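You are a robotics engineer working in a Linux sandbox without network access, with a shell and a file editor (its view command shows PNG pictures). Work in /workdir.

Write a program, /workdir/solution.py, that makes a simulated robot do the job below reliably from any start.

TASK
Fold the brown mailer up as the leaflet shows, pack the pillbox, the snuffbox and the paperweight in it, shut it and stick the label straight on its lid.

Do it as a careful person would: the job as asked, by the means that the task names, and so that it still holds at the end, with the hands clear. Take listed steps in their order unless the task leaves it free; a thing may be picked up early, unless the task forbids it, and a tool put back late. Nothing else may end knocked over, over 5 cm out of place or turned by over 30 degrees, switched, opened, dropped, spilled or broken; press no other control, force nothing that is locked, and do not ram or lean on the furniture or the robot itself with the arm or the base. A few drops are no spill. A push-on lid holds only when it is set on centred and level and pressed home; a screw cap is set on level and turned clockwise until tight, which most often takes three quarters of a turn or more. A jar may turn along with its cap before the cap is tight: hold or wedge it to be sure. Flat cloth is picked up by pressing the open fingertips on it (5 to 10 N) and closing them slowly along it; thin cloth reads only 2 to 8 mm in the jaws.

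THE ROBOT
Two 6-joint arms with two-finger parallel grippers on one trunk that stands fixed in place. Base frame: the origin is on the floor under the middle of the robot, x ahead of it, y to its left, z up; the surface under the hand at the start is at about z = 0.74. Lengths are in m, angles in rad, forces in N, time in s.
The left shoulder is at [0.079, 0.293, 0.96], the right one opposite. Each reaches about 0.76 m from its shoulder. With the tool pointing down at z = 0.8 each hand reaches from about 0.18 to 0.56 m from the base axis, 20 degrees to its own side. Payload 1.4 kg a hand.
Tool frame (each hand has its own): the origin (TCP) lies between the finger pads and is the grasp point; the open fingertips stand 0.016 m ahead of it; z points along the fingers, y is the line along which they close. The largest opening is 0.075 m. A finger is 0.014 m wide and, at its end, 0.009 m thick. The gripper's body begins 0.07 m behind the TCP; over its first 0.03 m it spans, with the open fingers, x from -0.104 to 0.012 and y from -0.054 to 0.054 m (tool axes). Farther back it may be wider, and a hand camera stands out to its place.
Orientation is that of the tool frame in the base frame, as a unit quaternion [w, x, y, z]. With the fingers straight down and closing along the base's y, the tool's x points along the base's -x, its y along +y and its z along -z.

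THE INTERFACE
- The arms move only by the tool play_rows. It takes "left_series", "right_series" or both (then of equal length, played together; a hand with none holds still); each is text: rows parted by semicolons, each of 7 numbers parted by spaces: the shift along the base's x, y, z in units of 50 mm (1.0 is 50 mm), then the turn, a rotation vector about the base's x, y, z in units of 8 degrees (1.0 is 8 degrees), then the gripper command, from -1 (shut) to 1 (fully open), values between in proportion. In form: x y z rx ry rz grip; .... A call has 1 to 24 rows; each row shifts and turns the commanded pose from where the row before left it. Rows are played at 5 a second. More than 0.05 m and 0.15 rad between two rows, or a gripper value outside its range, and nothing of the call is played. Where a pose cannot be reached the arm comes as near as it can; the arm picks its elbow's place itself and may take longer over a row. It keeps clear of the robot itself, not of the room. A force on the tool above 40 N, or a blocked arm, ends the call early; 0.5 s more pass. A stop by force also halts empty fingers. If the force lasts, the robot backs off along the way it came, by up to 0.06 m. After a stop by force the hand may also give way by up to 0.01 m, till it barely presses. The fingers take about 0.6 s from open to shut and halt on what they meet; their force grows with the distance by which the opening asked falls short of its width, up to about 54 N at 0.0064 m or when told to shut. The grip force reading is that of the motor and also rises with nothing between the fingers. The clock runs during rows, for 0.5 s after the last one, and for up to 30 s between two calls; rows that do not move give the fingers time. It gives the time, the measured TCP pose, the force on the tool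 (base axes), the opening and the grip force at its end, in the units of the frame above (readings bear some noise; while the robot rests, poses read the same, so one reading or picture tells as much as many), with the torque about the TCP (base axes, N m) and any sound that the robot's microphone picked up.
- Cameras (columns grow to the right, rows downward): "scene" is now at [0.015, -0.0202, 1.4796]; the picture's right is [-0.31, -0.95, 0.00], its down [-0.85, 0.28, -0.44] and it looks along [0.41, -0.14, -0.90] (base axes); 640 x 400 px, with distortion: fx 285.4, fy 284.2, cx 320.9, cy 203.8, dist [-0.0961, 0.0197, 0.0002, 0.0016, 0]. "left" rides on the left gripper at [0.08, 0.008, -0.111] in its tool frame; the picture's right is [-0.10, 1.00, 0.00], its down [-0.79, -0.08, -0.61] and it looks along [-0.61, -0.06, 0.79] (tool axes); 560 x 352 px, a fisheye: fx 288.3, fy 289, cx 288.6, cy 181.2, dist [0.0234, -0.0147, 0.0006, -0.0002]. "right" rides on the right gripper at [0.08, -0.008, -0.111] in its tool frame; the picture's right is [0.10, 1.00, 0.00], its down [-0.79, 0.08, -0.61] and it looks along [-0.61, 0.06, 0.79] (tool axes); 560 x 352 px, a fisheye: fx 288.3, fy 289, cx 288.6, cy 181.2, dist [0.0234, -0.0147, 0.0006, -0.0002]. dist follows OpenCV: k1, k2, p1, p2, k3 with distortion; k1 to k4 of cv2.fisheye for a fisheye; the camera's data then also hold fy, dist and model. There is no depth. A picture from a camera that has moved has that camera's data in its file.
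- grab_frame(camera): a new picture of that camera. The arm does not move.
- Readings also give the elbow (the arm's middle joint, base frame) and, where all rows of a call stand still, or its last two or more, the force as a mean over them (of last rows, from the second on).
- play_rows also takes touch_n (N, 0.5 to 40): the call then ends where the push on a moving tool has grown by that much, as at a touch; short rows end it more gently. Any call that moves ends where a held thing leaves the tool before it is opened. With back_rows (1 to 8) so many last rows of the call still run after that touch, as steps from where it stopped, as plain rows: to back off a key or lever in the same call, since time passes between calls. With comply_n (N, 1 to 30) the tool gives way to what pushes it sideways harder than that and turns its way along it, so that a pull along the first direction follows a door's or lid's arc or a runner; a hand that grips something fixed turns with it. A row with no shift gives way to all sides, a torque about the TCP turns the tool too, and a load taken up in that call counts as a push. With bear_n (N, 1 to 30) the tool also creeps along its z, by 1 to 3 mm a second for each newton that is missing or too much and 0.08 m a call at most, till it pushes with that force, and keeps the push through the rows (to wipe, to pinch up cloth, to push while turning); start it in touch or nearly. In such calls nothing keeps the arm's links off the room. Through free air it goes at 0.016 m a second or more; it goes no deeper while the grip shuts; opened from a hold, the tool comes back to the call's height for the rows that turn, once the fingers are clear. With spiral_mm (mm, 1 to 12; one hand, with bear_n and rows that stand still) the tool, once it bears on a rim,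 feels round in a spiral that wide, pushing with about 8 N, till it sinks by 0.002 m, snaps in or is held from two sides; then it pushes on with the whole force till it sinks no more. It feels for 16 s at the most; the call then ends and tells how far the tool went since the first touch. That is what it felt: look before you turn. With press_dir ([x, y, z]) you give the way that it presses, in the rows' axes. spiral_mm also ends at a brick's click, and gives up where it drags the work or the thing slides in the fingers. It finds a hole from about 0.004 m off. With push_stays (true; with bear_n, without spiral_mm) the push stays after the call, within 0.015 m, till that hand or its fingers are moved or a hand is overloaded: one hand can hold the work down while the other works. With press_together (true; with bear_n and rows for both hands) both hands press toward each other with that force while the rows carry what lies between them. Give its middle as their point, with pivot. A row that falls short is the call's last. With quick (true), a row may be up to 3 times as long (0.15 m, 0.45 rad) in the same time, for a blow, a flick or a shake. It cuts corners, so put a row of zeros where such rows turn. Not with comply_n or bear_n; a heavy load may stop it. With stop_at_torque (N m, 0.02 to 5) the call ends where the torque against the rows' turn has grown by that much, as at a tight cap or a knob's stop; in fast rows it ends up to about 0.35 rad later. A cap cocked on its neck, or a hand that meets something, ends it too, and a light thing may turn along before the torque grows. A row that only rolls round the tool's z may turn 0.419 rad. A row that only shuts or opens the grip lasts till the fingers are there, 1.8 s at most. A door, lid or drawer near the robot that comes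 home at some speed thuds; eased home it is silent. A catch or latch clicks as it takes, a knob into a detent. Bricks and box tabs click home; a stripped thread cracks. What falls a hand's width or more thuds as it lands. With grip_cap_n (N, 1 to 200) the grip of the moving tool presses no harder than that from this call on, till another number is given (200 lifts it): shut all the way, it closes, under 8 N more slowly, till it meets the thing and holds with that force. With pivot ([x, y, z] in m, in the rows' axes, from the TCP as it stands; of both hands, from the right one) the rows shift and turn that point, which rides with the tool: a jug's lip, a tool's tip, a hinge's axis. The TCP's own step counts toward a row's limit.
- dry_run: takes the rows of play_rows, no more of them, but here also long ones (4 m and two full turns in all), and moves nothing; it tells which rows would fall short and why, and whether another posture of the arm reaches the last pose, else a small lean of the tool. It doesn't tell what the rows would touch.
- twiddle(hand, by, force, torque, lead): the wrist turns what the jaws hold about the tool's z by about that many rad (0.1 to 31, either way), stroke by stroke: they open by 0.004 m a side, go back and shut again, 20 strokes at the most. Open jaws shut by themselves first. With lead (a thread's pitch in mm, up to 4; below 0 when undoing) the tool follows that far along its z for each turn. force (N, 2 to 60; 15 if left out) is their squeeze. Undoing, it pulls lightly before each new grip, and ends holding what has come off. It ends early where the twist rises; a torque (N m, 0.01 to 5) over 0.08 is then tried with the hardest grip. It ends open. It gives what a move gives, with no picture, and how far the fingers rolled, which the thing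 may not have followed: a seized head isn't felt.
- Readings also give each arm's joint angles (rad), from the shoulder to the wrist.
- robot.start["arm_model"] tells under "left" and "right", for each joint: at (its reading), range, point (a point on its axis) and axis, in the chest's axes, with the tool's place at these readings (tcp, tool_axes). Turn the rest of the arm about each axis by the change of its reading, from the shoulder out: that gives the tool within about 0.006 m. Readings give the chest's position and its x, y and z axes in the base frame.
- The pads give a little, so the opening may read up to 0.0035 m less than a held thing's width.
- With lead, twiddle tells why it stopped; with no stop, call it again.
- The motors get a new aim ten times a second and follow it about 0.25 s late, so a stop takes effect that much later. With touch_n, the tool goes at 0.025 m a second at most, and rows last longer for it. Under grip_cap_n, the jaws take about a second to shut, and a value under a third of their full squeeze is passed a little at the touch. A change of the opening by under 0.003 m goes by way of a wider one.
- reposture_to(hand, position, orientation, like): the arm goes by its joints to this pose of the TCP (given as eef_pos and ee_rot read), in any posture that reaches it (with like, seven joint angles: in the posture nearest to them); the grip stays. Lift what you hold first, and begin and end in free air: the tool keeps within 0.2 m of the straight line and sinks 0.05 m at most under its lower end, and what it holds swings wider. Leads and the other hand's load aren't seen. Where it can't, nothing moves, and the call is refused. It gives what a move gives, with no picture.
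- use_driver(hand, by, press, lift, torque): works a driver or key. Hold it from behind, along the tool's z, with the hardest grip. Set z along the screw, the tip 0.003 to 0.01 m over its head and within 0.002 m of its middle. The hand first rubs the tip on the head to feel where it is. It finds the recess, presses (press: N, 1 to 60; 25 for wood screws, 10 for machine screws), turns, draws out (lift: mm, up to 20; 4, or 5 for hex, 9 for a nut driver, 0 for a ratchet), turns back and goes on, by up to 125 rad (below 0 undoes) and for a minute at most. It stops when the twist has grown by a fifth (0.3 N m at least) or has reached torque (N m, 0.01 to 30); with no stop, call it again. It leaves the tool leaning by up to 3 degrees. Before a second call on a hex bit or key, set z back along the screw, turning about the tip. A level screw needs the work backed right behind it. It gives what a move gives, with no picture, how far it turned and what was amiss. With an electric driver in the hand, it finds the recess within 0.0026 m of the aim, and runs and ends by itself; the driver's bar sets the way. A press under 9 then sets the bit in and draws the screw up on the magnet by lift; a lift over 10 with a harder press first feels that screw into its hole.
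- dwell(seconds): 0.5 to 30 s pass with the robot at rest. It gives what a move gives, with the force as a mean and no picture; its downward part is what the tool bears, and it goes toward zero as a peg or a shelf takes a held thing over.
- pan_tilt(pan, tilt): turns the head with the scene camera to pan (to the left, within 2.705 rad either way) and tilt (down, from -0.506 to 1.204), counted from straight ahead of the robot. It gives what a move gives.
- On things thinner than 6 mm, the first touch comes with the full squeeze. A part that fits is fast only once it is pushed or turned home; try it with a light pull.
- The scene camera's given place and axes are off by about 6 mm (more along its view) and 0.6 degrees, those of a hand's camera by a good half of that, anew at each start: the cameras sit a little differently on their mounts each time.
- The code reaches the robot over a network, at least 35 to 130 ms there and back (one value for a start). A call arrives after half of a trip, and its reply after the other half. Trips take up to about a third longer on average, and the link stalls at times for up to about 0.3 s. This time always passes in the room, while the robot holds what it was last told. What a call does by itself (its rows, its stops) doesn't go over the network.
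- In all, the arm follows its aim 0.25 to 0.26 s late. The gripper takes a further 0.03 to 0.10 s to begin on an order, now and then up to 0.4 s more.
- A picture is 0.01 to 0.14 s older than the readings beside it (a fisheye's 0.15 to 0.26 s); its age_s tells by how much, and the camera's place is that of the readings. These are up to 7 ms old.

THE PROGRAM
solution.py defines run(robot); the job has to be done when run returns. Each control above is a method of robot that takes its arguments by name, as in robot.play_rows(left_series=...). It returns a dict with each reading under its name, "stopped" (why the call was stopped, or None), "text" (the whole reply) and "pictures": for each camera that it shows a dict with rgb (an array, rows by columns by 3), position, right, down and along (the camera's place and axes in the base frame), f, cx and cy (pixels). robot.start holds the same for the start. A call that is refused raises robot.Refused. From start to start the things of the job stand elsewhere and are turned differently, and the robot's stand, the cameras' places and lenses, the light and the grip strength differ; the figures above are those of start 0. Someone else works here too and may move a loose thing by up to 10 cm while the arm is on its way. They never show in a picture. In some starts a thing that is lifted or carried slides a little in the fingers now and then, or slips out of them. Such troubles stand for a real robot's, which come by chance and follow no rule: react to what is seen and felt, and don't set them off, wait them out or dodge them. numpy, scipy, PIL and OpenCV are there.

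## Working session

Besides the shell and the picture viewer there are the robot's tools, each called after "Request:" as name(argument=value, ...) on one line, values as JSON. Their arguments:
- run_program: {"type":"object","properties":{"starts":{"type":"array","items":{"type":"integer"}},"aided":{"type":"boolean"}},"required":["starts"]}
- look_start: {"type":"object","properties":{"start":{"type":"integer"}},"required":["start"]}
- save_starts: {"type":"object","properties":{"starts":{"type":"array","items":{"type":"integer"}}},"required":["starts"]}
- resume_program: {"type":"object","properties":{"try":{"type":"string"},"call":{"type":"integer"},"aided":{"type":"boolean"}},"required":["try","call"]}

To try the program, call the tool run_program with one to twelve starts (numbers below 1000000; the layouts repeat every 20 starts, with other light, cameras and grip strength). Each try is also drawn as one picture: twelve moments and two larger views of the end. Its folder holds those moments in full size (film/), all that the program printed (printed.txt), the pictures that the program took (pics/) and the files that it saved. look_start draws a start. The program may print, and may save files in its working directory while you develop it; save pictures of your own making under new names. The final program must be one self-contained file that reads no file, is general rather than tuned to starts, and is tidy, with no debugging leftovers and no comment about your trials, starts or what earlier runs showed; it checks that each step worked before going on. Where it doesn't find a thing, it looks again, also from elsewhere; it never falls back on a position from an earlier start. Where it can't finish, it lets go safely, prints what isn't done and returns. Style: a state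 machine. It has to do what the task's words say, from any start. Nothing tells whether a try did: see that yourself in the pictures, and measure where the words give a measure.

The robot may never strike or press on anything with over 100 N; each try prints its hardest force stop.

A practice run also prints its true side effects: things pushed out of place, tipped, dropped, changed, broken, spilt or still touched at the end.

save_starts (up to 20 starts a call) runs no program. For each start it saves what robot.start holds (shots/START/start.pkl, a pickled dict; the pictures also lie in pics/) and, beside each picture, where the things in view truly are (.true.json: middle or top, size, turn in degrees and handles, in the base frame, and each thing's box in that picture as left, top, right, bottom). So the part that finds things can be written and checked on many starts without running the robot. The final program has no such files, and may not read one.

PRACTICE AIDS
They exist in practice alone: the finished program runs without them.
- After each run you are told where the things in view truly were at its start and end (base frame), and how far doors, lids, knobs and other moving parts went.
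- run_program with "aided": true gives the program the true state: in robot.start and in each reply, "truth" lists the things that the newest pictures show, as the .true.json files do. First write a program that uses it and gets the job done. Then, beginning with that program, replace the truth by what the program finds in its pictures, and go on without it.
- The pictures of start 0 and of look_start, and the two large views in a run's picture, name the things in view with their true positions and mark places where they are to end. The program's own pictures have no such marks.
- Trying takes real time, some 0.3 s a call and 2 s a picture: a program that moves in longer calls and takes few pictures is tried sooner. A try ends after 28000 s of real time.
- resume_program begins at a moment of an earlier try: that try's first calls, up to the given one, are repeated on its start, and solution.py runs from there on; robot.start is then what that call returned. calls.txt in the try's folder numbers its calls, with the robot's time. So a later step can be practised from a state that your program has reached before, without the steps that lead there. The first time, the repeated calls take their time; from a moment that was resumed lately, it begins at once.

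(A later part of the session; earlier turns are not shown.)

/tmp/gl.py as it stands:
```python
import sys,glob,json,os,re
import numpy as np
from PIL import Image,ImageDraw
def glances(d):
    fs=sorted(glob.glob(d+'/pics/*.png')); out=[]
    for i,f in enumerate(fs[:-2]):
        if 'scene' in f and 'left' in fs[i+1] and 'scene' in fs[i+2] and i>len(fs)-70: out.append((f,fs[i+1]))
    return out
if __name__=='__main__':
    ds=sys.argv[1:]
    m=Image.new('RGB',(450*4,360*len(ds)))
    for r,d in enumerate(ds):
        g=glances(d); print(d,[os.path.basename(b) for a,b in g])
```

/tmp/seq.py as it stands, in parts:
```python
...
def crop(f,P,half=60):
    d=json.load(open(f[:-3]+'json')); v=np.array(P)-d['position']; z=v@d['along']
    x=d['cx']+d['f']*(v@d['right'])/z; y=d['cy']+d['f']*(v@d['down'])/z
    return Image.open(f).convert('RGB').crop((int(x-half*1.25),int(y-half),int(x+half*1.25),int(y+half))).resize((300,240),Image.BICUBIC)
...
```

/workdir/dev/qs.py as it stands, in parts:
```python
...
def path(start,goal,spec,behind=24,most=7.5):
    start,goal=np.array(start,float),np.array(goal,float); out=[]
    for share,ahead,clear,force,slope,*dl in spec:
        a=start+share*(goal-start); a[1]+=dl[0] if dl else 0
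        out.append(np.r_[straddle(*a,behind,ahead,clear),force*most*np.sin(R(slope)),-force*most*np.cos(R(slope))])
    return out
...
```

View /tmp/seq.png

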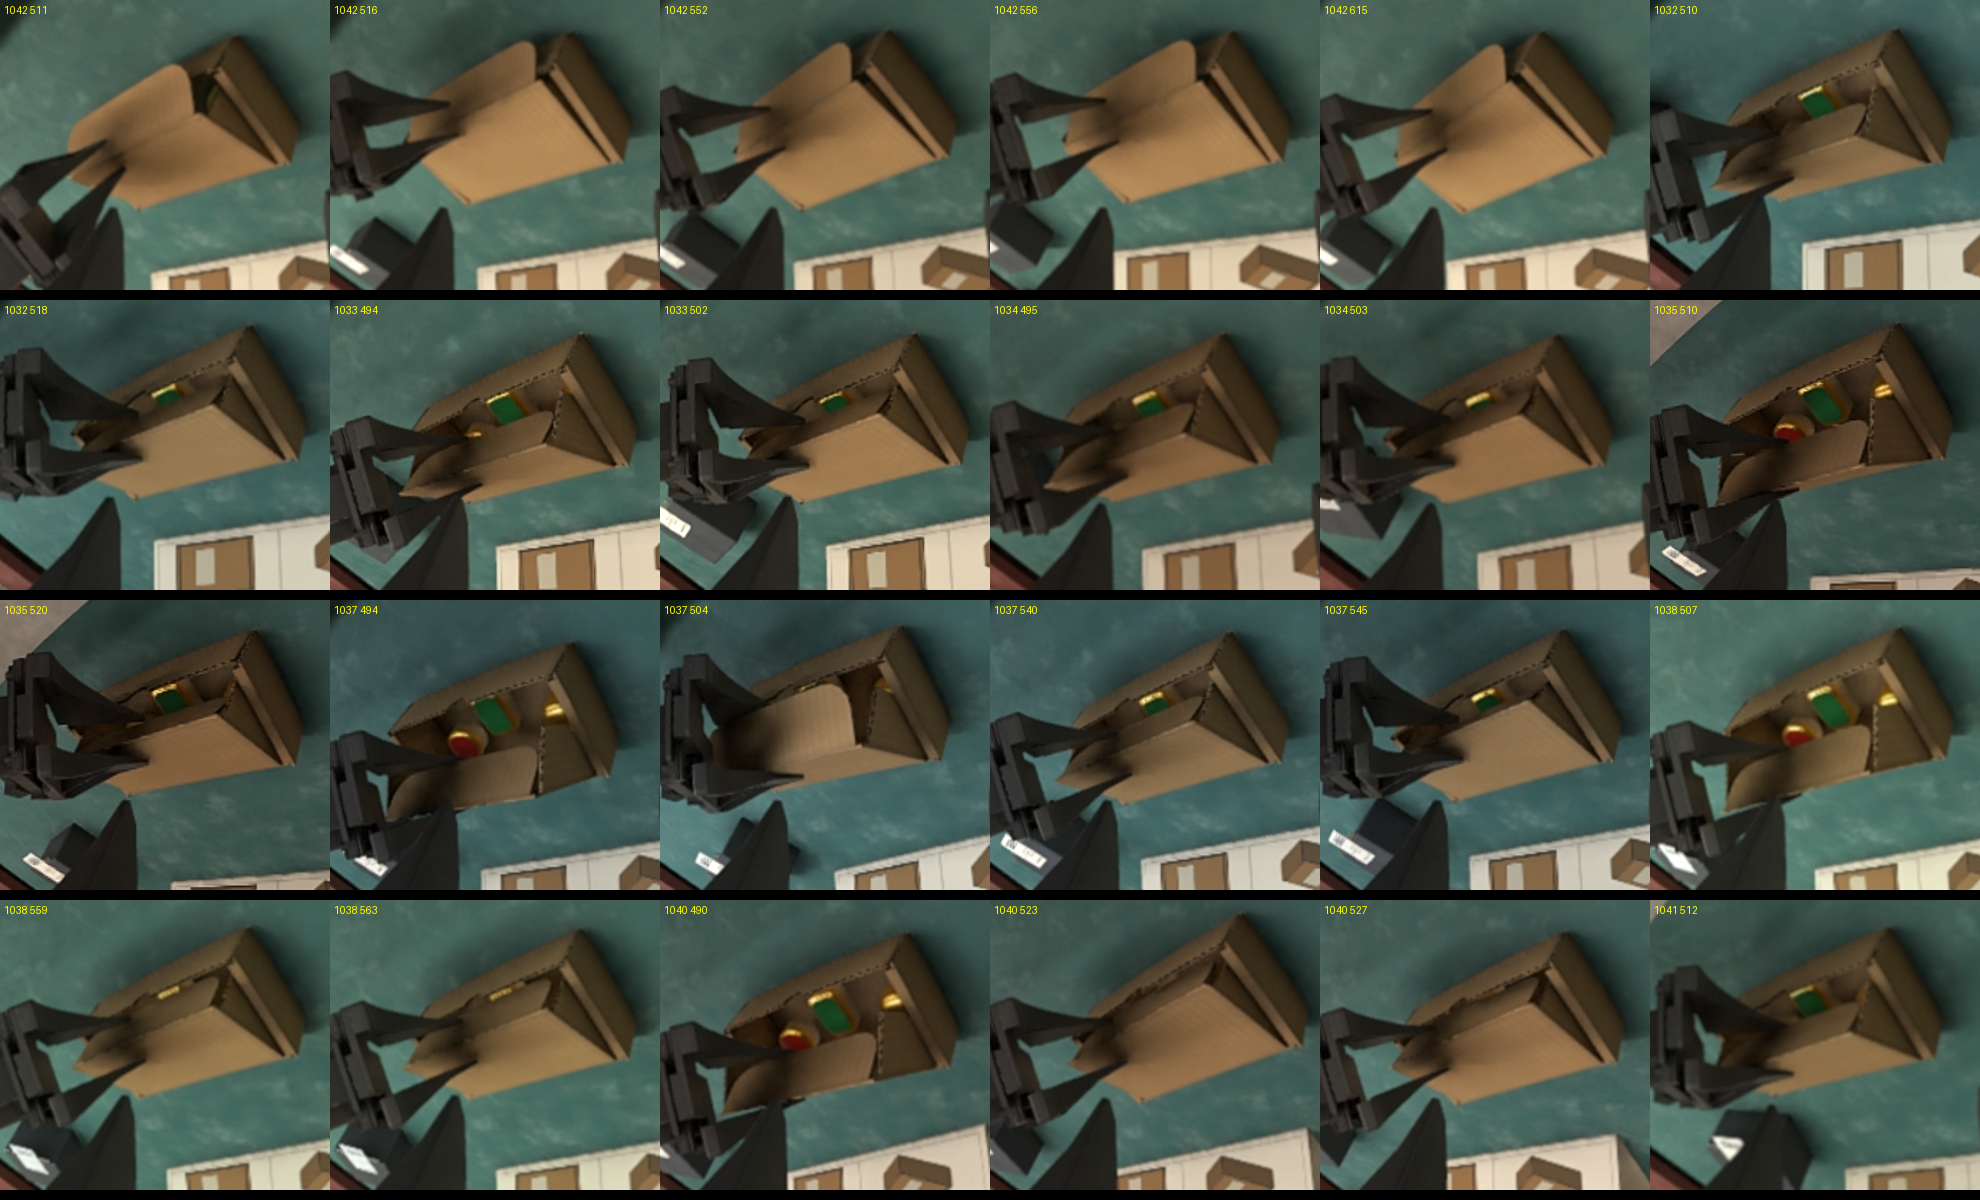

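```bash
cd /workdir; python3 /tmp/gl.py runs/104_start* | cut -c1-200; cat > /tmp/gl3.py <<'E'
import sys,glob,json,os,re
import numpy as np
from PIL import Image,ImageDraw
rows=[]
for s,a,b in [(1042,470,512),(1037,480,541),(1038,495,560),(1040,478,524)]:
    fs=[f for f in sorted(glob.glob(f'runs/105_start{s}/pics/*_left.png')) if a<=int(os.path.basename(f)[:3])<=b]
    rows.append((s,fs))
m=Image.new('RGB',(280*7,250*4))
for r,(s,fs) in enumerate(rows):
  for k,f in enumerate(fs[:7]):
    a=Image.open(f).convert('RGB').crop((130,15,360,215)).resize((280,245),Image.BICUBIC)
    ImageDraw.Draw(a).text((4,4),f'{s} {os.path.basename(f)}',fill='yellow'); m.paste(a,(k*280,r*250))
m.save('/tmp/seq.png')
E
python3 /tmp/gl3.py; sed -n 415,462p runs/105_start1042/calls.txt | tr '\n' ';'; echo; sed -n 445,500p runs/103_start172/log.txt | cut -c1-170; cat /tmp/wedge.py
```

```text
runs/104_start1020 ['384_left.png', '402_left.png', '424_left.png', '499_left.png', '526_left.png', '534_left.png', '574_left.png']
runs/104_start1021 ['375_left.png', '393_left.png', '415_left.png', '500_left.png', '505_left.png', '545_left.png']
runs/104_start1022 ['384_left.png', '402_left.png', '424_left.png', '499_left.png', '553_left.png', '557_left.png', '597_left.png']
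runs/104_start1023 ['377_left.png', '395_left.png', '417_left.png', '506_left.png', '519_left.png', '559_left.png']
runs/104_start1024 ['395_left.png', '417_left.png', '503_left.png', '513_left.png', '571_left.png']
runs/104_start1025 ['393_left.png', '411_left.png', '433_left.png', '511_left.png', '518_left.png', '566_left.png']
runs/104_start1026 ['364_left.png', '382_left.png', '399_left.png', '416_left.png', '438_left.png', '513_left.png', '521_left.png', '561_left.png']
runs/104_start1027 ['355_left.png', '373_left.png', '395_left.png', '470_left.png', '478_left.png', '518_left.png']
runs/104_start1028 ['366_left.png', '384_left.png', '406_left.png', '481_left.png', '489_left.png', '529_left.png']
runs/104_start1029 ['394_left.png', '412_left.png', '434_left.png', '519_left.png', '527_left.png', '567_left.png']
runs/104_start1030 ['375_left.png', '393_left.png', '415_left.png', '490_left.png', '495_left.png', '535_left.png']
runs/104_start1031 ['385_left.png', '403_left.png', '425_left.png', '500_left.png', '508_left.png', '548_left.png']
415 837.5 s play_rows;416 842.8 s play_rows;417 855.4 s dwell;418 857.9 s play_rows;419 859.6 s play_rows;420 861.3 s play_rows;421 863.6 s play_rows;422 863.8 s grab_frame;423 864.6 s play_rows;424 864.8 s grab_frame;425 864.9 s grab_frame;426 870.8 s play_rows;427 872.1 s play_rows;428 873.0 s play_rows;429 877.0 s play_rows;430 881.6 s dwell;431 883.7 s play_rows;432 884.7 s play_rows;433 886.2 s play_rows;434 890.3 s play_rows;435 890.4 s grab_frame;436 891.3 s play_rows;437 891.4 s grab_frame;438 891.6 s grab_frame;439 899.6 s play_rows;440 902.9 s play_rows;441 905.6 s play_rows;442 908.0 s play_rows;443 909.8 s play_rows;444 912.0 s play_rows;445 915.0 s play_rows;446 915.1 s grab_frame;447 916.0 s play_rows;448 916.1 s grab_frame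;449 918.5 s play_rows;450 919.5 s play_rows;451 920.4 s play_rows;452 921.7 s play_rows;453 922.6 s reposture_to;454 923.9 s reposture_to;455 924.8 s play_rows;456 927.5 s play_rows;457 932.0 s play_rows;458 932.2 s grab_frame;459 933.1 s play_rows;460 933.2 s grab_frame;461 933.4 s grab_frame;462 941.4 s play_rows;
  FELT [ 42 138  38  49]
  FELT [ 42 138  38  49]
   [call 460] stopped in row 3 (right hand): the held thing left the tool; the commanded pose is now the measured one ['stopped in row 3 (right hand): the held thing left
  463 lower_lid:17  r[-20  10  76] d[-10  -5  -9] g35/5 | F=89 B=91 lid=52 tuck=138 Lw=88 Rw=88 | (390.0 -5.8 -3.0)
  463 lower_lid:17  r[-20  10  76] d[-10  -5  -9] g35/5 | F=89 B=91 lid=52 tuck=138 Lw=88 Rw=88 | (390.0 -5.8 -3.0)
  FELT [ 59 134  35  45]
  464 lower_lid:17  r[-23  10  73] d[-7 -5 -6] g35/8 | F=89 B=91 lid=55 tuck=137 Lw=88 Rw=88 | (390.0 -5.8 -3.0)
  FELT [ 62 131  34  43]
   [call 465] stopped in row 1 (right hand): the held thing left the tool; the commanded pose is now the measured one ['stopped in row 1 (right hand): the held thing left
  468 lower_lid:17  r[-31   9  65] d[ 1 -4  2] g34/1 | F=89 B=91 lid=64 tuck=138 Lw=88 Rw=88 | (388.0 -5.3 -4.2)
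  468 lower_lid:17  r[-31   9  65] d[ 1 -4  2] g34/1 | F=89 B=91 lid=64 tuck=138 Lw=88 Rw=88 | (388.0 -5.3 -4.2)
  FELT [ 71 121  30  35]
  469 fly:3  l[-66 162 220] d[0 0 0] g74/0 | F=89 B=91 lid=64 tuck=138 Lw=88 Rw=88 | (388.0 -5.4 -4.2)
  471 look:3  l[-66 162 220] d[0 0 0] g74/0 | F=89 B=91 lid=64 tuck=138 Lw=88 Rw=88 | (388.0 -5.4 -4.2)
  FELT [ 71 121  30  35]
  FELT [ 68 136  41  43]
  FELT [ 74 100  18  30]
  FELT [ 63 145  52  54]
  FELT [76 76  7 31]
  GLANCE (393.0 -1.4 -0.9) -> (386.9 -0.5 -4.0) true (388.0 -5.4 -4.2)
  FELT [ 70 130  36  39]
  473 close_lid:17  r[-52   7  58] d[-7 -7  0] g48/0 | F=83 B=91 lid=91 tuck=88 Lw=89 Rw=89 | (381.1 -5.3 -5.7)
  475 leave_lid:3  r[-59   1 185] d[1 0 0] g74/0 | F=83 B=91 lid=73 tuck=97 Lw=88 Rw=88 | (381.7 -5.0 -5.6)
  476 fly:3  l[-69 159 218] d[-1  1  2] g74/0 r[-72 160 219] d[2 0 1] g74/0 | F=83 B=91 lid=73 tuck=97 Lw=88 Rw=88 | (381.6 -5.0 -5.5)
  478 look:3  l[-69 159 218] d[-1  1  2] g74/0 | F=83 B=91 lid=73 tuck=97 Lw=88 Rw=88 | (381.6 -5.0 -5.5)
  SEEN q342 4.3s F=87 B=91 lid=94 tuck=84 (380.2 -1.6 -5.5) err(-1 3 0.0) lid 93/73 tuck 84/97
  GAPE 15
== shut_lid from call 449 t=961 real=1505: F=83 B=91 lid=73 tuck=97 LFe=90 LBe=90 Lw=88 Lo=90 Lt=83 Li=96 RFe=89 RBe=90 Rw=88 Ro=90 Rt=81 Ri=98 | (381.6 -5.0 -5.5)
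  481 press_lid:4  r[-57  13  58] d[ 7 -8  0] g49/0 | F=83 B=91 lid=91 tuck=88 Lw=89 Rw=89 | (379.3 -8.0 -5.6)
  482 press_lid:5  r[-44   7  45] d[ 7 -2  3] g26/4 | F=88 B=91 lid=97 tuck=82 Lw=89 Rw=89 | (385.0 -6.9 -6.4)
  484 press_lid:7  r[-46  11  45] d[-2 -6  3] g49/0 | F=88 B=91 lid=97 tuck=82 Lw=89 Rw=89 | (385.1 -6.8 -6.3)
  485 leave_lid:3  r[-47   5 184] d[-1  0  1] g75/0 | F=88 B=91 lid=82 tuck=93 Lw=88 Rw=88 | (385.1 -6.6 -6.4)
  486 fly:3  l[-69 161 219] d[-1 -1  1] g74/0 r[-70 158 220] d[0 2 0] g75/0 | F=88 B=91 lid=82 tuck=93 Lw=88 Rw=88 | (385.1 -6.6 -6.4)
  488 look:3  l[-69 161 219] d[-1 -1  1] g74/0 | F=88 B=91 lid=82 tuck=93 Lw=88 Rw=88 | (385.1 -6.6 -6.4)
  SEEN q348 3.3s F=88 B=86 lid=95 tuck=80 (384.1 -2.7 -6.2) err(-1 4 0.1) lid 95/81 tuck 80/93
  GAPE 13
== shut_lid from call 480 t=995 real=1551: F=88 B=86 lid=82 tuck=93 LFe=89 LBe=90 Lw=88 Lo=90 Lt=83 Li=96 RFe=89 RBe=90 Rw=88 Ro=90 Rt=81 Ri=98 | (385.2 -6.7 -6.4)
  491 press_lid:4  r[-57  10  58] d[ 6 -5  0] g49/0 | F=88 B=89 lid=94 tuck=86 Lw=89 Rw=89 | (385.1 -7.7 -6.3)
  492 press_lid:5  r[-44   6  44] d[ 7 -1  4] g27/4 | F=91 B=83 lid=100 tuck=79 Lw=89 Rw=89 | (386.6 -7.2 -6.8)
  494 press_lid:7  r[-46   9  45] d[-2 -4  3] g48/1 | F=91 B=83 lid=100 tuck=79 Lw=89 Rw=89 | (386.7 -7.2 -6.7)
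  495 leave_lid:3  r[-46   5 185] d[-2  0  0] g74/0 | F=91 B=83 lid=85 tuck=92 Lw=88 Rw=88 | (386.7 -7.2 -6.7)
  496 fly:3  l[-70 160 219] d[0 0 1] g74/0 r[-69 162 219] d[-1 -2  1] g74/0 | F=91 B=83 lid=85 tuck=92 Lw=88 Rw=88 | (386.7 -7.2 -6.7)
  498 look:3  l[-70 160 219] d[0 0 1] g74/0 | F=91 B=83 lid=85 tuck=92 Lw=88 Rw=88 | (386.7 -7.2 -6.7)
  SEEN q352 4.7s F=88 B=83 lid=98 tuck=77 (385.4 -3.5 -6.6) err(-1 4 0.1) lid 97/84 tuck 77/91
  GAPE 13
== shut_lid from call 490 t=1028 real=1600: F=91 B=83 lid=85 tuck=92 LFe=89 LBe=90 Lw=88 Lo=90 Lt=83 Li=96 RFe=89 RBe=90 Rw=88 Ro=90 Rt=82 Ri=98 | (386.7 -7.2 -6.7)
  501 press_lid:4  r[-59  13  58] d[ 9 -8  0] g49/0 | F=91 B=90 lid=93 tuck=86 Lw=89 Rw=89 | (386.6 -8.6 -6.3)
  502 press_lid:5  r[-42   7  44] d[ 6 -2  4] g27/5 | F=91 B=83 lid=100 tuck=78 Lw=89 Rw=89 | (389.3 -8.1 -5.8)
  504 press_lid:7  r[-45   9  45] d[-3 -4  3] g49/1 | F=91 B=83 lid=100 tuck=79 Lw=89 Rw=89 | (389.6 -8.0 -5.9)
  505 leave_lid:3  r[-45   6 184] d[-4 -1  1] g75/0 | F=91 B=83 lid=85 tuck=92 Lw=88 Rw=88 | (389.6 -8.0 -5.9)
  506 fly:3  l[-69 160 219] d[-1  0  1] g74/0 r[-71 160 221] d[ 1  0 -1] g75/0 | F=91 B=83 lid=85 tuck=92 Lw=88 Rw=88 | (389.6 -8.0 -5.9)
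  508 look:3  l[-69 160 219] d[-1  0  1] g74/0 | F=91 B=83 lid=85 tuck=92 Lw=88 Rw=88 | (389.6 -8.0 -5.9)
  SEEN q362 5.0s F=88 B=83 lid=97 tuck=77 (388.4 -4.1 -5.9) err(-1 4 0.0) lid 97/85 tuck 77/91
  GAPE 12
== shut_lid from call 500 t=1063 real=1652: F=91 B=83 lid=85 tuck=92 LFe=89 LBe=90 Lw=88 Lo=90 Lt=83 Li=96 RFe=89 RBe=90 Rw=88 Ro=90 Rt=82 Ri=98 | (389.6 -8.0 -5.9)
  511 press_lid:4  r[-58  13  58] d[ 8 -8  0] g49/0 | F=91 B=88 lid=94 tuck=85 Lw=89 Rw=89 | (389.8 -8.9 -5.6)
import glob,re,sys
rows=[]
for d in sorted(glob.glob('runs/09[4-6]_*')+glob.glob('runs/1[0-9][0-9]_*')):
    try: L=open(d+'/log.txt').read().split('\n')
    except: continue
    L=[re.sub(r' +',' ',l).replace('[ ','[') for l in L]
    i=next((k for k,l in enumerate(L) if 'wedge_tuck:14' in l),None)
    if i is None: continue
    seen=[l for l in L[:i] if 'SEEN' in l][-1]
    m=re.search(r'\(([-\d.]+) ([-\d.]+) ([-\d.]+)\) err\(([^)]*)\)',seen)
    sb=re.search(r' B=(\d+)',seen).group(1); sl=re.search(r' lid=(-?\d+)',seen); st=re.search(r' tuck=(-?\d+)',seen)
    j=next(k for k in range(i,len(L)) if L[k].startswith('== shut_lid') or 'FAILURE' in L[k] or k==len(L)-1)
    seg=L[i:j+1]; w=[l for l in seg if 'wedge_tuck:14' in l][-1]
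    r=re.search(r'r\[([^\]]*)\] d\[([^\]]*)\] g(\d+)',w)
    tm=max(int(x) for l in seg if 'SEEN' not in l for x in re.findall(r'tuck=(-?\d+)',l))
    felt=[l.split('FELT')[1].strip() for l in seg if 'FELT' in l]
    h=[l for l in L[:i] if 'wedge_tuck:13' in l][-1]; r0=re.search(r'r\[([^\]]*)\] d\[([^\]]*)\]',h)
    tb=re.search(r'B=(\d+)',h).group(1)
    res=re.sub(r'[LR][FB]?[eotiw]=-?\d+ ','',seg[-1].split(':',1)[-1]).split('|')[0]
    rows.append((float(m.group(2)),'%-14s y=%3.0f yaw=%4s e(%s) B%s/%s l%s t%s | r[%s] d[%s] g%s | %s tmax %d %s|%s'%(d[5:].replace('start',''),float(m.group(2)),m.group(3),m.group(4),sb,tb,sl and sl.group(1) or 0,st and st.group(1),r.group(1),r.group(2),r.group(3),felt and felt[0],tm,'S' if any('left the tool' in l for l in L[i-2:i+1]) else '',res)))
for _,s in sorted(rows): print(s)
```

View /tmp/seq.png

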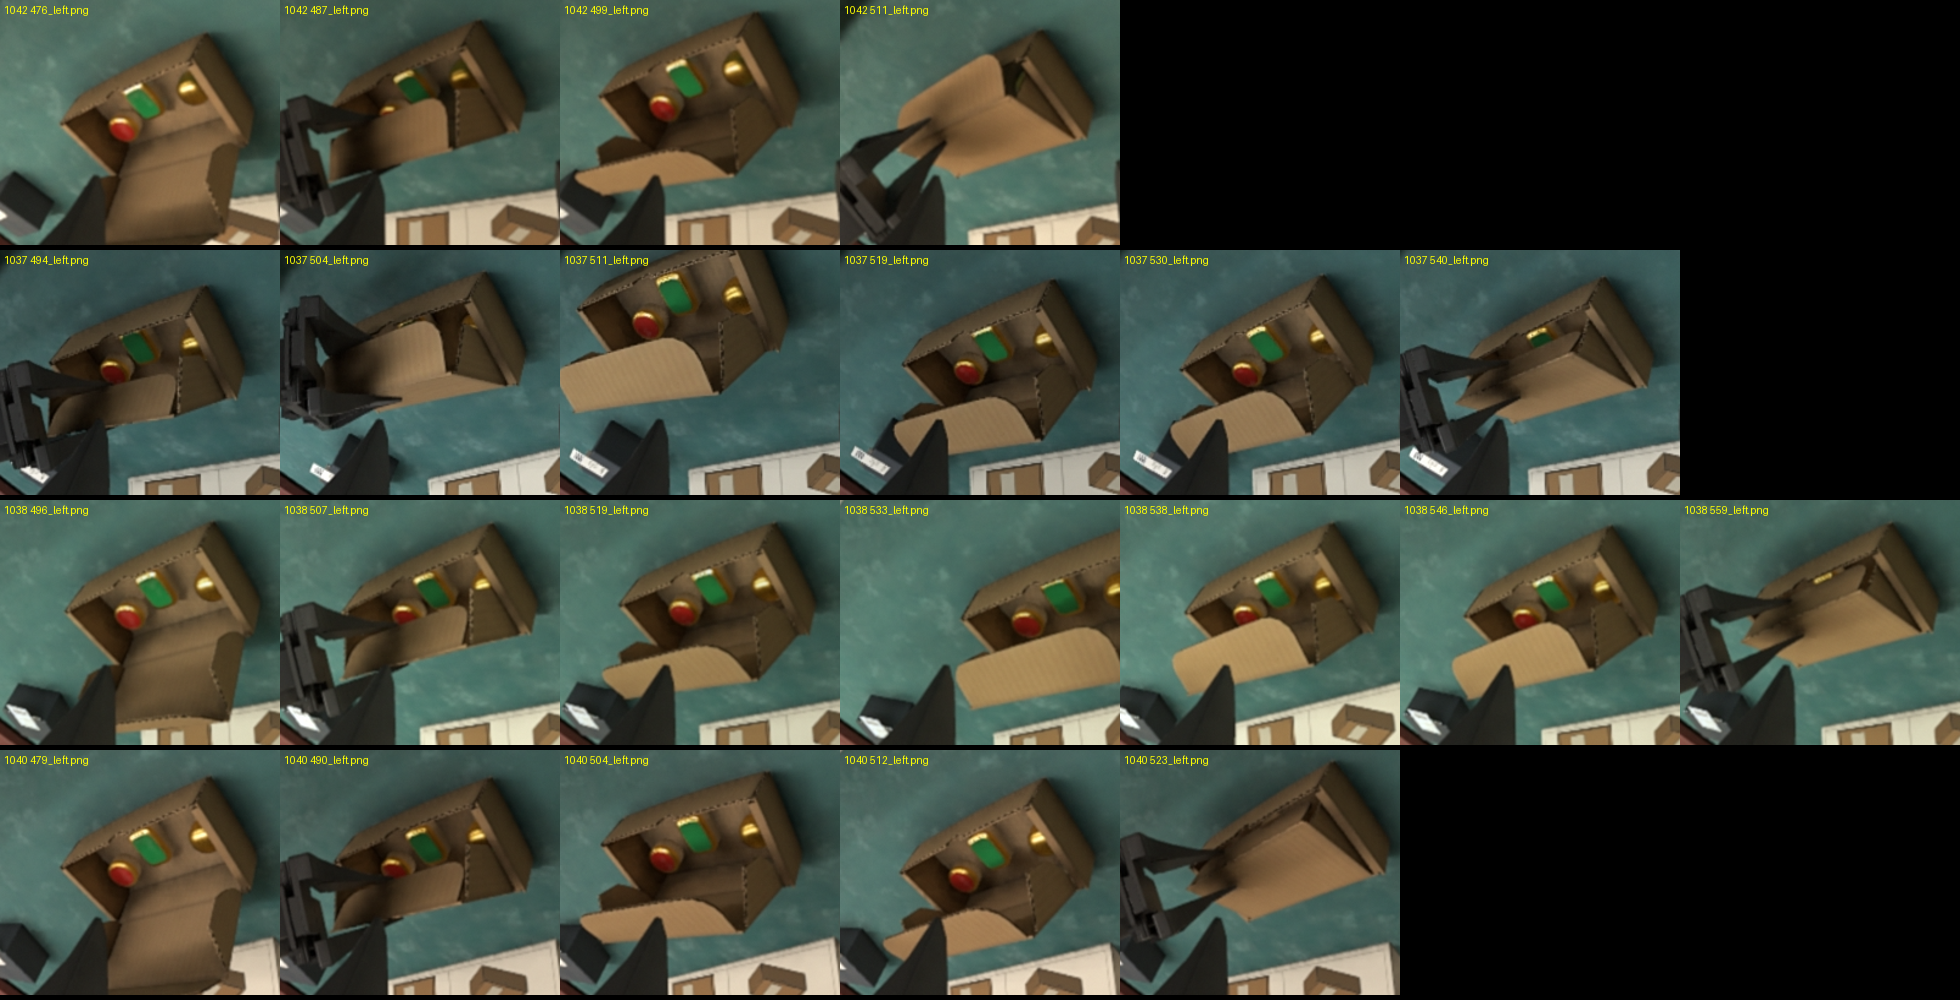

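```bash
cd /workdir; for s in 105_start1037:440:475 105_start1038:455:490 105_start1040:440:475 104_start1020:450:480 104_start1022:450:480 105_start1032:462:490 105_start1035:462:492; do IFS=: read d a b <<<$s; echo $d; awk -v a=$a -v b=$b '{ if ($1>=a && $1<=b) printf "%s %.1f %s; ", $1, $2-p, substr($4,1,4); p=$2 }' runs/$d/calls.txt; echo; done; grep -n "def let_go" -A28 src/*.py; grep -n "    def play" -A62 src/b_rig.py; grep -n "    def move" -A50 src/b_rig.py
```

```text
105_start1037
440 8.0 play; 441 3.4 play; 442 2.6 play; 443 2.1 play; 444 0.8 repo; 445 0.8 repo; 446 1.1 play; 447 1.7 play; 448 1.4 repo; 449 1.2 play; 450 2.2 play; 451 2.8 play; 452 0.1 grab; 453 0.9 play; 454 0.1 grab; 455 2.3 play; 456 0.7 repo; 457 0.8 repo; 458 1.3 play; 459 1.0 play; 460 0.8 play; 461 0.8 play; 462 0.0 grab; 463 0.8 play; 464 0.1 grab; 465 3.5 play; 466 6.6 dwel; 467 3.2 play; 468 2.3 play; 469 0.0 grab; 470 1.0 play; 471 0.0 grab; 472 0.1 grab; 473 7.6 play; 474 6.1 play; 475 2.4 play; 
105_start1038
455 0.8 play; 456 0.1 grab; 457 0.1 grab; 458 8.0 play; 459 3.2 play; 460 2.8 play; 461 2.3 play; 462 1.7 play; 463 2.3 play; 464 2.9 play; 465 0.1 grab; 466 0.8 play; 467 0.1 grab; 468 2.0 play; 469 0.8 play; 470 0.7 play; 471 1.3 play; 472 0.8 repo; 473 0.8 repo; 474 1.3 play; 475 2.4 play; 476 4.4 play; 477 0.1 grab; 478 0.9 play; 479 0.0 grab; 480 0.2 grab; 481 10.3 play; 482 3.7 play; 483 0.7 repo; 484 0.8 repo; 485 8.6 dwel; 486 5.6 play; 487 2.9 play; 488 6.6 dwel; 489 3.2 play; 490 3.1 play; 
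105_start1040
440 0.1 grab; 441 8.0 play; 442 3.3 play; 443 2.8 play; 444 2.6 play; 445 1.8 play; 446 2.4 play; 447 2.9 play; 448 0.0 grab; 449 0.9 play; 450 0.0 grab; 451 2.2 play; 452 0.9 play; 453 1.8 play; 454 0.7 repo; 455 1.3 repo; 456 2.1 play; 457 0.8 repo; 458 0.7 repo; 459 1.3 play; 460 2.6 play; 461 4.5 play; 462 0.0 grab; 463 0.9 play; 464 0.0 grab; 465 0.1 grab; 466 7.2 play; 467 5.8 play; 468 1.1 play; 469 1.7 play; 470 0.0 grab; 471 0.9 play; 472 0.0 grab; 473 0.1 grab; 474 7.4 play; 475 3.9 play; 
104_start1020
450 7.6 play; 451 3.2 play; 452 2.9 play; 453 2.9 play; 454 1.7 play; 455 2.3 play; 456 2.8 play; 457 0.1 grab; 458 0.9 play; 459 0.1 grab; 460 2.0 play; 461 0.8 play; 462 1.9 play; 463 0.8 repo; 464 0.9 repo; 465 1.7 play; 466 1.3 repo; 467 0.8 repo; 468 2.2 play; 469 0.7 repo; 470 0.9 repo; 471 0.8 play; 472 2.5 play; 473 4.4 play; 474 0.1 grab; 475 0.9 play; 476 0.1 grab; 477 0.1 grab; 478 9.6 play; 479 2.9 play; 480 2.8 play; 
104_start1022
450 7.0 play; 451 3.2 play; 452 3.4 play; 453 2.0 play; 454 1.8 play; 455 2.2 play; 456 3.0 play; 457 0.0 grab; 458 0.9 play; 459 0.1 grab; 460 1.9 play; 461 1.3 play; 462 1.5 play; 463 0.8 repo; 464 0.8 repo; 465 2.1 play; 466 0.8 repo; 467 0.8 repo; 468 0.8 play; 469 2.5 play; 470 4.4 play; 471 0.1 grab; 472 0.8 play; 473 0.1 grab; 474 0.1 grab; 475 8.8 play; 476 3.1 play; 477 2.0 play; 478 2.4 play; 479 1.0 play; 480 2.0 play; 
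105_start1032
462 1.4 play; 463 1.4 play; 464 1.4 play; 465 3.0 play; 466 0.0 grab; 467 0.9 play; 468 0.0 grab; 469 1.9 play; 470 0.8 repo; 471 0.8 repo; 472 1.0 play; 473 0.7 play; 474 0.1 grab; 475 0.8 play; 476 0.0 grab; 477 3.6 play; 478 6.5 dwel; 479 3.2 play; 480 2.7 play; 481 0.1 grab; 482 0.8 play; 483 0.0 grab; 484 0.1 grab; 485 9.2 play; 486 3.4 play; 487 8.6 dwel; 488 2.2 play; 489 6.5 dwel; 490 3.2 play; 
105_start1035
462 0.2 grab; 463 7.9 play; 464 3.3 play; 465 3.0 play; 466 2.1 play; 467 1.7 play; 468 2.3 play; 469 2.9 play; 470 0.1 grab; 471 0.9 play; 472 0.1 grab; 473 2.2 play; 474 0.9 play; 475 1.8 play; 476 0.8 repo; 477 0.8 repo; 478 1.7 play; 479 1.0 play; 480 0.1 grab; 481 0.9 play; 482 0.1 grab; 483 3.6 play; 484 6.6 dwel; 485 3.4 play; 486 2.5 play; 487 0.2 grab; 488 0.8 play; 489 0.2 grab; 490 0.1 grab; 491 8.0 play; 492 3.5 play; 
src/d_calib.py:14:def let_go(rig):
src/d_calib.py-15-    """Take the pushes off, set down what is held, and draw both hands back and away."""
src/d_calib.py-16-    for hand in HANDS:
src/d_calib.py-17-        try:
src/d_calib.py-18-            rig.move(hand, [Leg(None, push=NO_PUSH)])
src/d_calib.py-19-            tip = rig.aimed(hand)
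src/d_calib.py-20-            if rig.row[hand].gap == 0 and rig.opening(hand) > 0.025:
src/d_calib.py-21-                rig.move(hand, [tip.shifted((TABLE_Z + 0.006 - tip.p[2]) * EZ)], touch_n=8)
src/d_calib.py-22-            rig.grip(hand, min(rig.opening(hand) + 0.012, OPENING), grip_cap_n=200)
src/d_calib.py-23-            rig.move(hand, [rig.aimed(hand) * Pose((0, 0, -0.04))])
src/d_calib.py-24-        except (OutOfReach, rig.robot.Refused):
src/d_calib.py-25-            rig.settle(hand)
src/d_calib.py-26-    with suppress(OutOfReach, rig.robot.Refused):
src/d_calib.py-27-        park(rig)
src/d_calib.py-28-
src/d_calib.py-29-
src/d_calib.py-30-def looking_at(hand, target, yaw, lean, towards, distance):
src/d_calib.py-31-    """The tip pose that has the target in its camera's view; angles are given for the right hand."""
src/d_calib.py-32-    R = attitude(-SIDE[hand] * yaw, lean, -SIDE[hand] * towards)
src/d_calib.py-33-    return Pose(target - R @ (np.array([-0.42, 0, 0.907]) * distance + (0.08, 0, -0.127)), R)
src/d_calib.py-34-
src/d_calib.py-35-
src/d_calib.py-36-def calibrate_hand(rig, hand, blank):
src/d_calib.py-37-    """Find an arm's errors and its camera's mount by looking at the flat blank from several sides."""
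src/d_calib.py-38-    arm, views = rig.arms[hand], []
src/d_calib.py-39-    target = blank.apply((0.05, 0.04 * SIDE[hand], 0))
src/d_calib.py-40-    target[0] = np.clip(target[0], 0.35, 0.42)
src/d_calib.py-41-    for spec in CALIBRATION_VIEWS:
src/d_calib.py-42-        pose = looking_at(hand, target, *spec)
168:    def play(self, rows, carrying=False, resumes=3, **options):
169-        """Play {hand: rows} together. Tells whether all of them were played.
170-
171-        The robot stops when something leaves a hand, and when the joints' friction adds too much to a push.
172-        Unless the thing was being carried or a hand is off its course, the rows then go on, a push more gently.
173-        """
174-        length = max(len(r) for r in rows.values())
175-        rows = {hand: r + [r[-1]] * (length - len(r)) for hand, r in rows.items()}
176-        commands, steps = zip(*(self.steps(hand, r) for hand, r in rows.items()))
177-        steps = np.array(steps)
178-        shifts, turns = np.linalg.norm(steps[..., :3], axis=2), np.linalg.norm(steps[..., 3:6], axis=2)
179-        parts = np.maximum(shifts / 0.048, turns / 0.145).max(axis=0).astype(int) + 1
180-        steps[..., :6] /= parts[:, None]
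181-        steps, source = np.repeat(steps, parts, axis=1), np.repeat(np.arange(length), parts)
182-        for first in range(0, steps.shape[1], ROWS_PER_CALL):
183-            call = {hand + '_series': series(part[first:first + ROWS_PER_CALL]) for hand, part in zip(rows, steps)}
184-            self.reply = self.robot.play_rows(**call, **options)
185-            self.clicked |= 'click' in self.reply['text']
186-            stop = self.reply['stopped'] or ''
187-            row = re.search(r'row (\d+)', stop) or re.search(r'out of reach.*?row (\d+)', self.reply['text'])
188-            last = source[first + int(row.group(1)) - 1] if row else length - 1
189-            if stop:
190-                rest = {hand: [self.row[hand]] for hand in HANDS if self.row[hand].push.any()}
191-                rest |= {hand: r[min(last + 1, length - 1):] for hand, r in rows.items()}
192-                on_course = all(self.is_near(hand, r[max(last - 3, 0):last + 1]) for hand, r in rows.items())
193-                rubbed = 'passed its limit' in stop and on_course
194-                for hand in HANDS:
195-                    self.settle(hand)
196-                if rubbed:
197-                    rest = {hand: [row._replace(push=0.85 * row.push) for row in r] for hand, r in rest.items()}
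198-                go_on = rubbed or 'left the tool' in stop and not carrying
199-                return bool(go_on and resumes) and self.play(rest, carrying, resumes - 1, **options)
200-            if row:
201-                short = re.findall(r'(\w+) hand out of reach', self.reply['text'])
202-                for hand, command in zip(rows, commands):
203-                    self.row[hand], self.command[hand] = rows[hand][last], command[last]
204-                    if hand in short:
205-                        self.settle(hand)
206-                return False
207-        return True
208-
209-    def wait(self, seconds):
210-        """Hold still. A push that the robot stops meanwhile is taken up again more gently."""
211-        for _ in range(3):
212-            self.reply = self.robot.dwell(seconds=seconds)
213-            self.clicked |= 'click' in self.reply['text']
214-            if not self.reply['stopped']:
215-                return
216-            rows = {hand: [row._replace(push=0.85 * row.push)] for hand, row in self.row.items()}
217-            on_course = all(self.is_near(hand, rows[hand]) for hand in HANDS)
218-            for hand in HANDS:
219-                self.settle(hand)
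220-            if not (on_course and self.play(rows)):
221-                return
222-
223-    def is_near(self, hand, rows, within=0.03):
224-        tip = self.tip(hand).p
225-        return min(np.linalg.norm(self.arms[hand].true_pose(row.joints).p - tip) for row in rows) < within
226-
227-    def settle(self, hand):
228-        """After a stop, command the pose that the hand has, so that the command is known again."""
229-        q = self.command[hand] = self.joints(hand)
230-        self.row[hand] = Row(q, self.row[hand].gap, NO_PUSH)
246:    def move(self, hand, legs, speed=0.08, spin=35.0, **options):
247-        return self.play({hand: self.line(hand, legs, speed, spin)}, **options)
248-
249-    def grip(self, hand, gap, **options):
250-        return self.play({hand: [self.row[hand]._replace(gap=gap)]}, **options)
251-
252-    def look(self, camera, steady=False):
253-        """A view from a camera's true pose; `steady` lets a hand come to rest first."""
254-        if steady:
255-            self.grip(camera, self.row[camera].gap)
256-        picture = self.robot.grab_frame(camera=camera)['pictures'][camera]
257-        given = picture_pose(picture)
258-        if camera == 'scene':
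259-            return View(picture, given * self.scene_error, camera)
260-        arm = self.arms[camera]
261-        q = arm.solve(given * arm.given_mount.inverse(), self.joints(camera), true=False, margin=-0.1)[0]
262-        view = View(picture, arm.true_pose(q) * arm.mount, camera)
263-        view.joints = q
264-        return view
```

```bash
cd /workdir; python3 /tmp/wedge.py | cut -c1-200; diff dev/src_104/h_lid.py dev/src_103/h_lid.py
```

```text
102_196        y= -5 yaw=-1.8 e(0 -2 0.3) B84/85 l0 t46 | r[41 5 134] d[-15 0 3] g32 | [-5 127 24 38] tmax 133 | F=86 B=91 lid=91 tuck=88 
101_198        y= -4 yaw= 0.4 e(-5 -4 -0.2) B83/84 l0 t46 | r[40 6 131] d[-12 -1 6] g35 | [-5 128 27 42] tmax 135 | F=88 B=91 lid=91 tuck=88 
101_182        y= -4 yaw=-0.1 e(-4 -2 -0.1) B82/84 l4 t45 | r[43 6 133] d[-16 -1 5] g35 | [-7 128 24 42] tmax 132 | F=88 B=91 lid=91 tuck=88 
101_185        y= -3 yaw=-0.8 e(-1 10 -0.2) B83/85 l0 t45 | r[41 6 133] d[-14 -1 4] g35 | [-6 126 24 41] tmax 131 | F=88 B=91 lid=91 tuck=88 
101_196        y= -3 yaw= 1.4 e(-1 -3 0.1) B84/85 l0 t45 | r[41 6 132] d[-14 -1 5] g32 | [-5 129 25 39] tmax 135 | F=87 B=91 lid=91 tuck=88 
101_1019       y= -2 yaw=-0.7 e(-1 3 -0.4) B85/86 l0 t45 | r[35 7 133] d[-10 -2 3] g35 | [-2 124 25 40] tmax 127 | F=83 B=91 lid=91 tuck=88 
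102_190        y= -2 yaw= 0.2 e(0 3 0.8) B83/83 l16 t39 | r[23 10 121] d[-9 -5 10] g34 | [9 132 35 42] tmax 61 | F=91 B=91 lid=55 tuck=36 
102_206        y= -2 yaw=-1.1 e(4 -1 0.1) B86/86 l0 t46 | r[37 5 133] d[-11 0 4] g32 | [-2 127 25 38] tmax 132 | F=86 B=91 lid=91 tuck=88 
103_196        y= -1 yaw= 2.6 e(-0 -3 -0.1) B83/84 l0 t46 | r[43 10 129] d[-16 -5 9] g37 | [-9 131 28 47] tmax 135 | F=89 B=91 lid=91 tuck=88 
103_214        y= -1 yaw= 0.1 e(7 10 0.4) B84/85 l0 t45 | r[38 9 132] d[-12 -4 5] g35 | [-4 127 26 41] tmax 130 | F=85 B=91 lid=91 tuck=88 
103_189        y= -1 yaw= 0.4 e(7 0 -0.5) B85/85 l0 t46 | r[41 5 132] d[-14 0 6] g35 | [-6 128 26 42] tmax 135 | F=89 B=91 lid=91 tuck=88 
103_181        y= -1 yaw= 1.1 e(3 -3 0.2) B83/84 l0 t45 | r[40 8 129] d[-12 -3 9] g35 | [-6 130 29 43] tmax 134 | F=89 B=91 lid=91 tuck=88 
103_129        y= -0 yaw= 1.1 e(-4 2 0.1) B84/85 l0 t45 | r[43 10 131] d[-17 -5 6] g33 | [-7 132 26 41] tmax 136 | F=89 B=91 lid=91 tuck=88 
103_172        y= -0 yaw= 1.6 e(-1 4 0.1) B82/83 l0 t46 | r[41 9 128] d[-13 -4 10] g33 | [-5 134 30 43] tmax 138 | F=83 B=91 lid=73 tuck=97 
101_190        y=  0 yaw=-1.1 e(0 4 1.0) B94/91 l30 t42 | r[13 8 123] d[-20 -3 -7] g35 | [16 129 25 42] tmax -42 | F=88 B=91 lid=52 tuck=-42 
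102_197        y=  0 yaw=-2.2 e(1 -7 -0.6) B82/84 l0 t47 | r[41 5 133] d[-13 0 5] g33 | [-5 128 25 39] tmax 135 | F=87 B=91 lid=91 tuck=88 
103_206        y=  0 yaw= 1.6 e(4 -2 0.4) B83/84 l0 t46 | r[41 7 128] d[-14 -2 10] g37 | [-8 131 30 47] tmax 137 | F=89 B=91 lid=89 tuck=90 
103_149        y=  1 yaw= 0.7 e(-4 7 0.4) B83/84 l0 t46 | r[42 6 134] d[-15 -1 4] g35 | [-7 127 24 41] tmax 131 | F=89 B=91 lid=91 tuck=88 
101_197        y=  1 yaw= 0.2 e(1 -7 -0.7) B84/86 l0 t45 | r[40 5 131] d[-14 0 5] g35 | [-5 128 27 42] tmax 132 | F=86 B=91 lid=91 tuck=88 
103_221        y=  1 yaw= 0.4 e(-3 -10 0.7) B84/85 l0 t45 | r[37 5 129] d[-11 0 8] g35 | [-3 130 29 42] tmax 133 | F=88 B=91 lid=91 tuck=88 
103_169        y=  1 yaw=-0.0 e(-8 -13 -0.0) B83/84 l0 t46 | r[42 8 133] d[-15 -3 4] g35 | [-7 127 24 41] tmax 131 | F=86 B=91 lid=91 tuck=88 
103_194        y=  2 yaw=-0.4 e(-1 16 0.5) B82/83 l0 t47 | r[41 8 130] d[-13 -3 8] g35 | [-6 130 28 43] tmax 131 | F=87 B=91 lid=91 tuck=88 
101_186        y=  2 yaw= 1.8 e(-2 -0 -0.3) B82/83 l11 t42 | r[32 4 133] d[-12 1 1] g32 | [2 124 25 36] tmax 122 | F=83 B=91 lid=91 tuck=88 
101_1007       y=  3 yaw= 0.5 e(-14 6 -0.6) B84/85 l6 t44 | r[33 6 133] d[-9 -1 3] g34 | [1 123 25 39] tmax 122 | F=82 B=91 lid=91 tuck=88 
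103_232        y=  4 yaw= 0.5 e(-5 4 -0.3) B83/84 l0 t45 | r[40 8 129] d[-12 -3 8] g33 | [-4 131 29 41] tmax 135 | F=89 B=91 lid=90 tuck=90 
102_169        y= 32 yaw=-0.8 e(-8 -12 -0.2) B83/84 l0 t45 | r[44 11 132] d[-17 -6 5] g49 | [-14 124 24 56] tmax 92 | F=89 B=85 lid=2 tuck=50 
102_214        y= 38 yaw= 0.1 e(6 10 0.1) B82/84 l7 t57 | r[45 15 122] d[-20 -10 14] g34 | [-11 139 34 49] tmax 50 | F=89 B=91 lid=22 tuck=38 
102_172        y= 40 yaw= 1.1 e(-1 3 -0.1) B82/84 l0 t45 | r[41 6 134] d[-13 -1 4] g35 | [-6 126 24 41] tmax 151 | F=89 B=91 lid=36 tuck=82 
102_189        y= 41 yaw= 3.2 e(7 0 -0.4) B85/85 l0 t46 | r[42 13 121] d[-15 -8 16] g35 | [-8 139 36 50] tmax 138 S| F=85 B=91 lid=75 tuck=98 
101_189        y= 44 yaw=-3.3 e(7 1 -0.2) B84/84 l0 t45 | r[41 5 132] d[-14 0 5] g32 | [-5 130 26 39] tmax 134 | F=89 B=91 lid=91 tuck=88 
102_141        y= 46 yaw= 2.3 e(2 -4 -0.1) B83/84 l0 t47 | r[40 6 134] d[-13 -1 4] g35 | [-5 126 24 40] tmax 131 | F=88 B=91 lid=91 tuck=88 
101_194        y= 46 yaw=-0.5 e(-2 15 0.6) B83/84 l0 t46 | r[42 7 136] d[-14 -2 1] g32 | [-5 125 21 36] tmax 132 | F=84 B=91 lid=91 tuck=88 
102_129        y= 47 yaw=-0.2 e(-4 2 0.4) B82/83 l0 t46 | r[44 11 133] d[-16 -6 5] g45 | [-12 124 24 52] tmax 117 | F=89 B=86 lid=-1 tuck=65 
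102_149        y= 49 yaw= 2.8 e(-4 7 0.1) B86/87 l0 t44 | r[41 7 128] d[-16 -2 8] g25 | [-2 141 30 37] tmax 142 | F=88 B=91 lid=91 tuck=88 
127,129c127,128
<     first, last = leg(-0.15 * (mailer['lid'] > 25), 38, 7, 0, 0), leg(1, 31, 2, 7.5, slope)
<     last = last._replace(gap=last.gap + np.interp(lid, (6, 12), (3, 0.5)) * MM)
<     legs = [first, leg(0.3, 39, 5, 3.4, slope - 12), leg(0.65, 38, 3, 5.6, slope), last]
---
>     first = leg(-0.15 * (mailer['lid'] > 25), 38, 7, 0, 0)
>     legs = [first, leg(0.3, 39, 5, 3.4, slope - 12), leg(0.65, 38, 3, 5.6, slope), leg(1, 31, 2, 7.5, slope)]
137,138c136,137
<         if 90 < tuck < TUCK_WEDGED + 3:
<             narrower = np.radians(TUCK_WEDGED + 8 - tuck) * min(behind, ahead) * 0.85
---
>         if 90 < tuck < TUCK_WEDGED - 1:
>             narrower = np.radians(TUCK_WEDGED + 4 - tuck) * min(behind, ahead) * 0.85
211,215c210
<     """Press home a lid whose tuck is inside the box, and draw it forwards till the tuck bears on the front wall.
< 
<     That wall is first squeezed upright, unless it is the back wall alone that leans.
<     """
<     side = mailer.side('right')
---
>     """Press home a lid whose tuck is inside the box, and squeeze the front wall upright against the tuck."""
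217,219c212
<     drawn = Leg(before.pose.shifted(side.vector(-6 * EX) * MM), before.gap, before.push + side.wrench(-2 * EX))
<     height = 8 + (LID_LENGTH - GRIP_DEPTH) * sind(mailer['back'] + mailer['lid'])
<     touch = pressed.pose.shifted(side.vector((LID_HEIGHT * cosd(mailer['back']), 0, height)) * MM)
---
>     touch = pressed.pose.shifted((8 + (LID_LENGTH - GRIP_DEPTH) * sind(mailer['back'] + mailer['lid'])) * MM * EZ)
221,225c214,216
<     if mailer['back'] > 88 or mailer['front'] < 86.5:
<         rig.move('right', [before, squeeze], 0.012, 15)
<         rig.wait(8)
<     rig.move('right', [drawn], 0.012, 15)
<     rig.wait(6)
---
>     rig.move('right', [before, squeeze], 0.012, 15)
>     rig.wait(12)
>     rig.move('right', [before], 0.012, 15)
```

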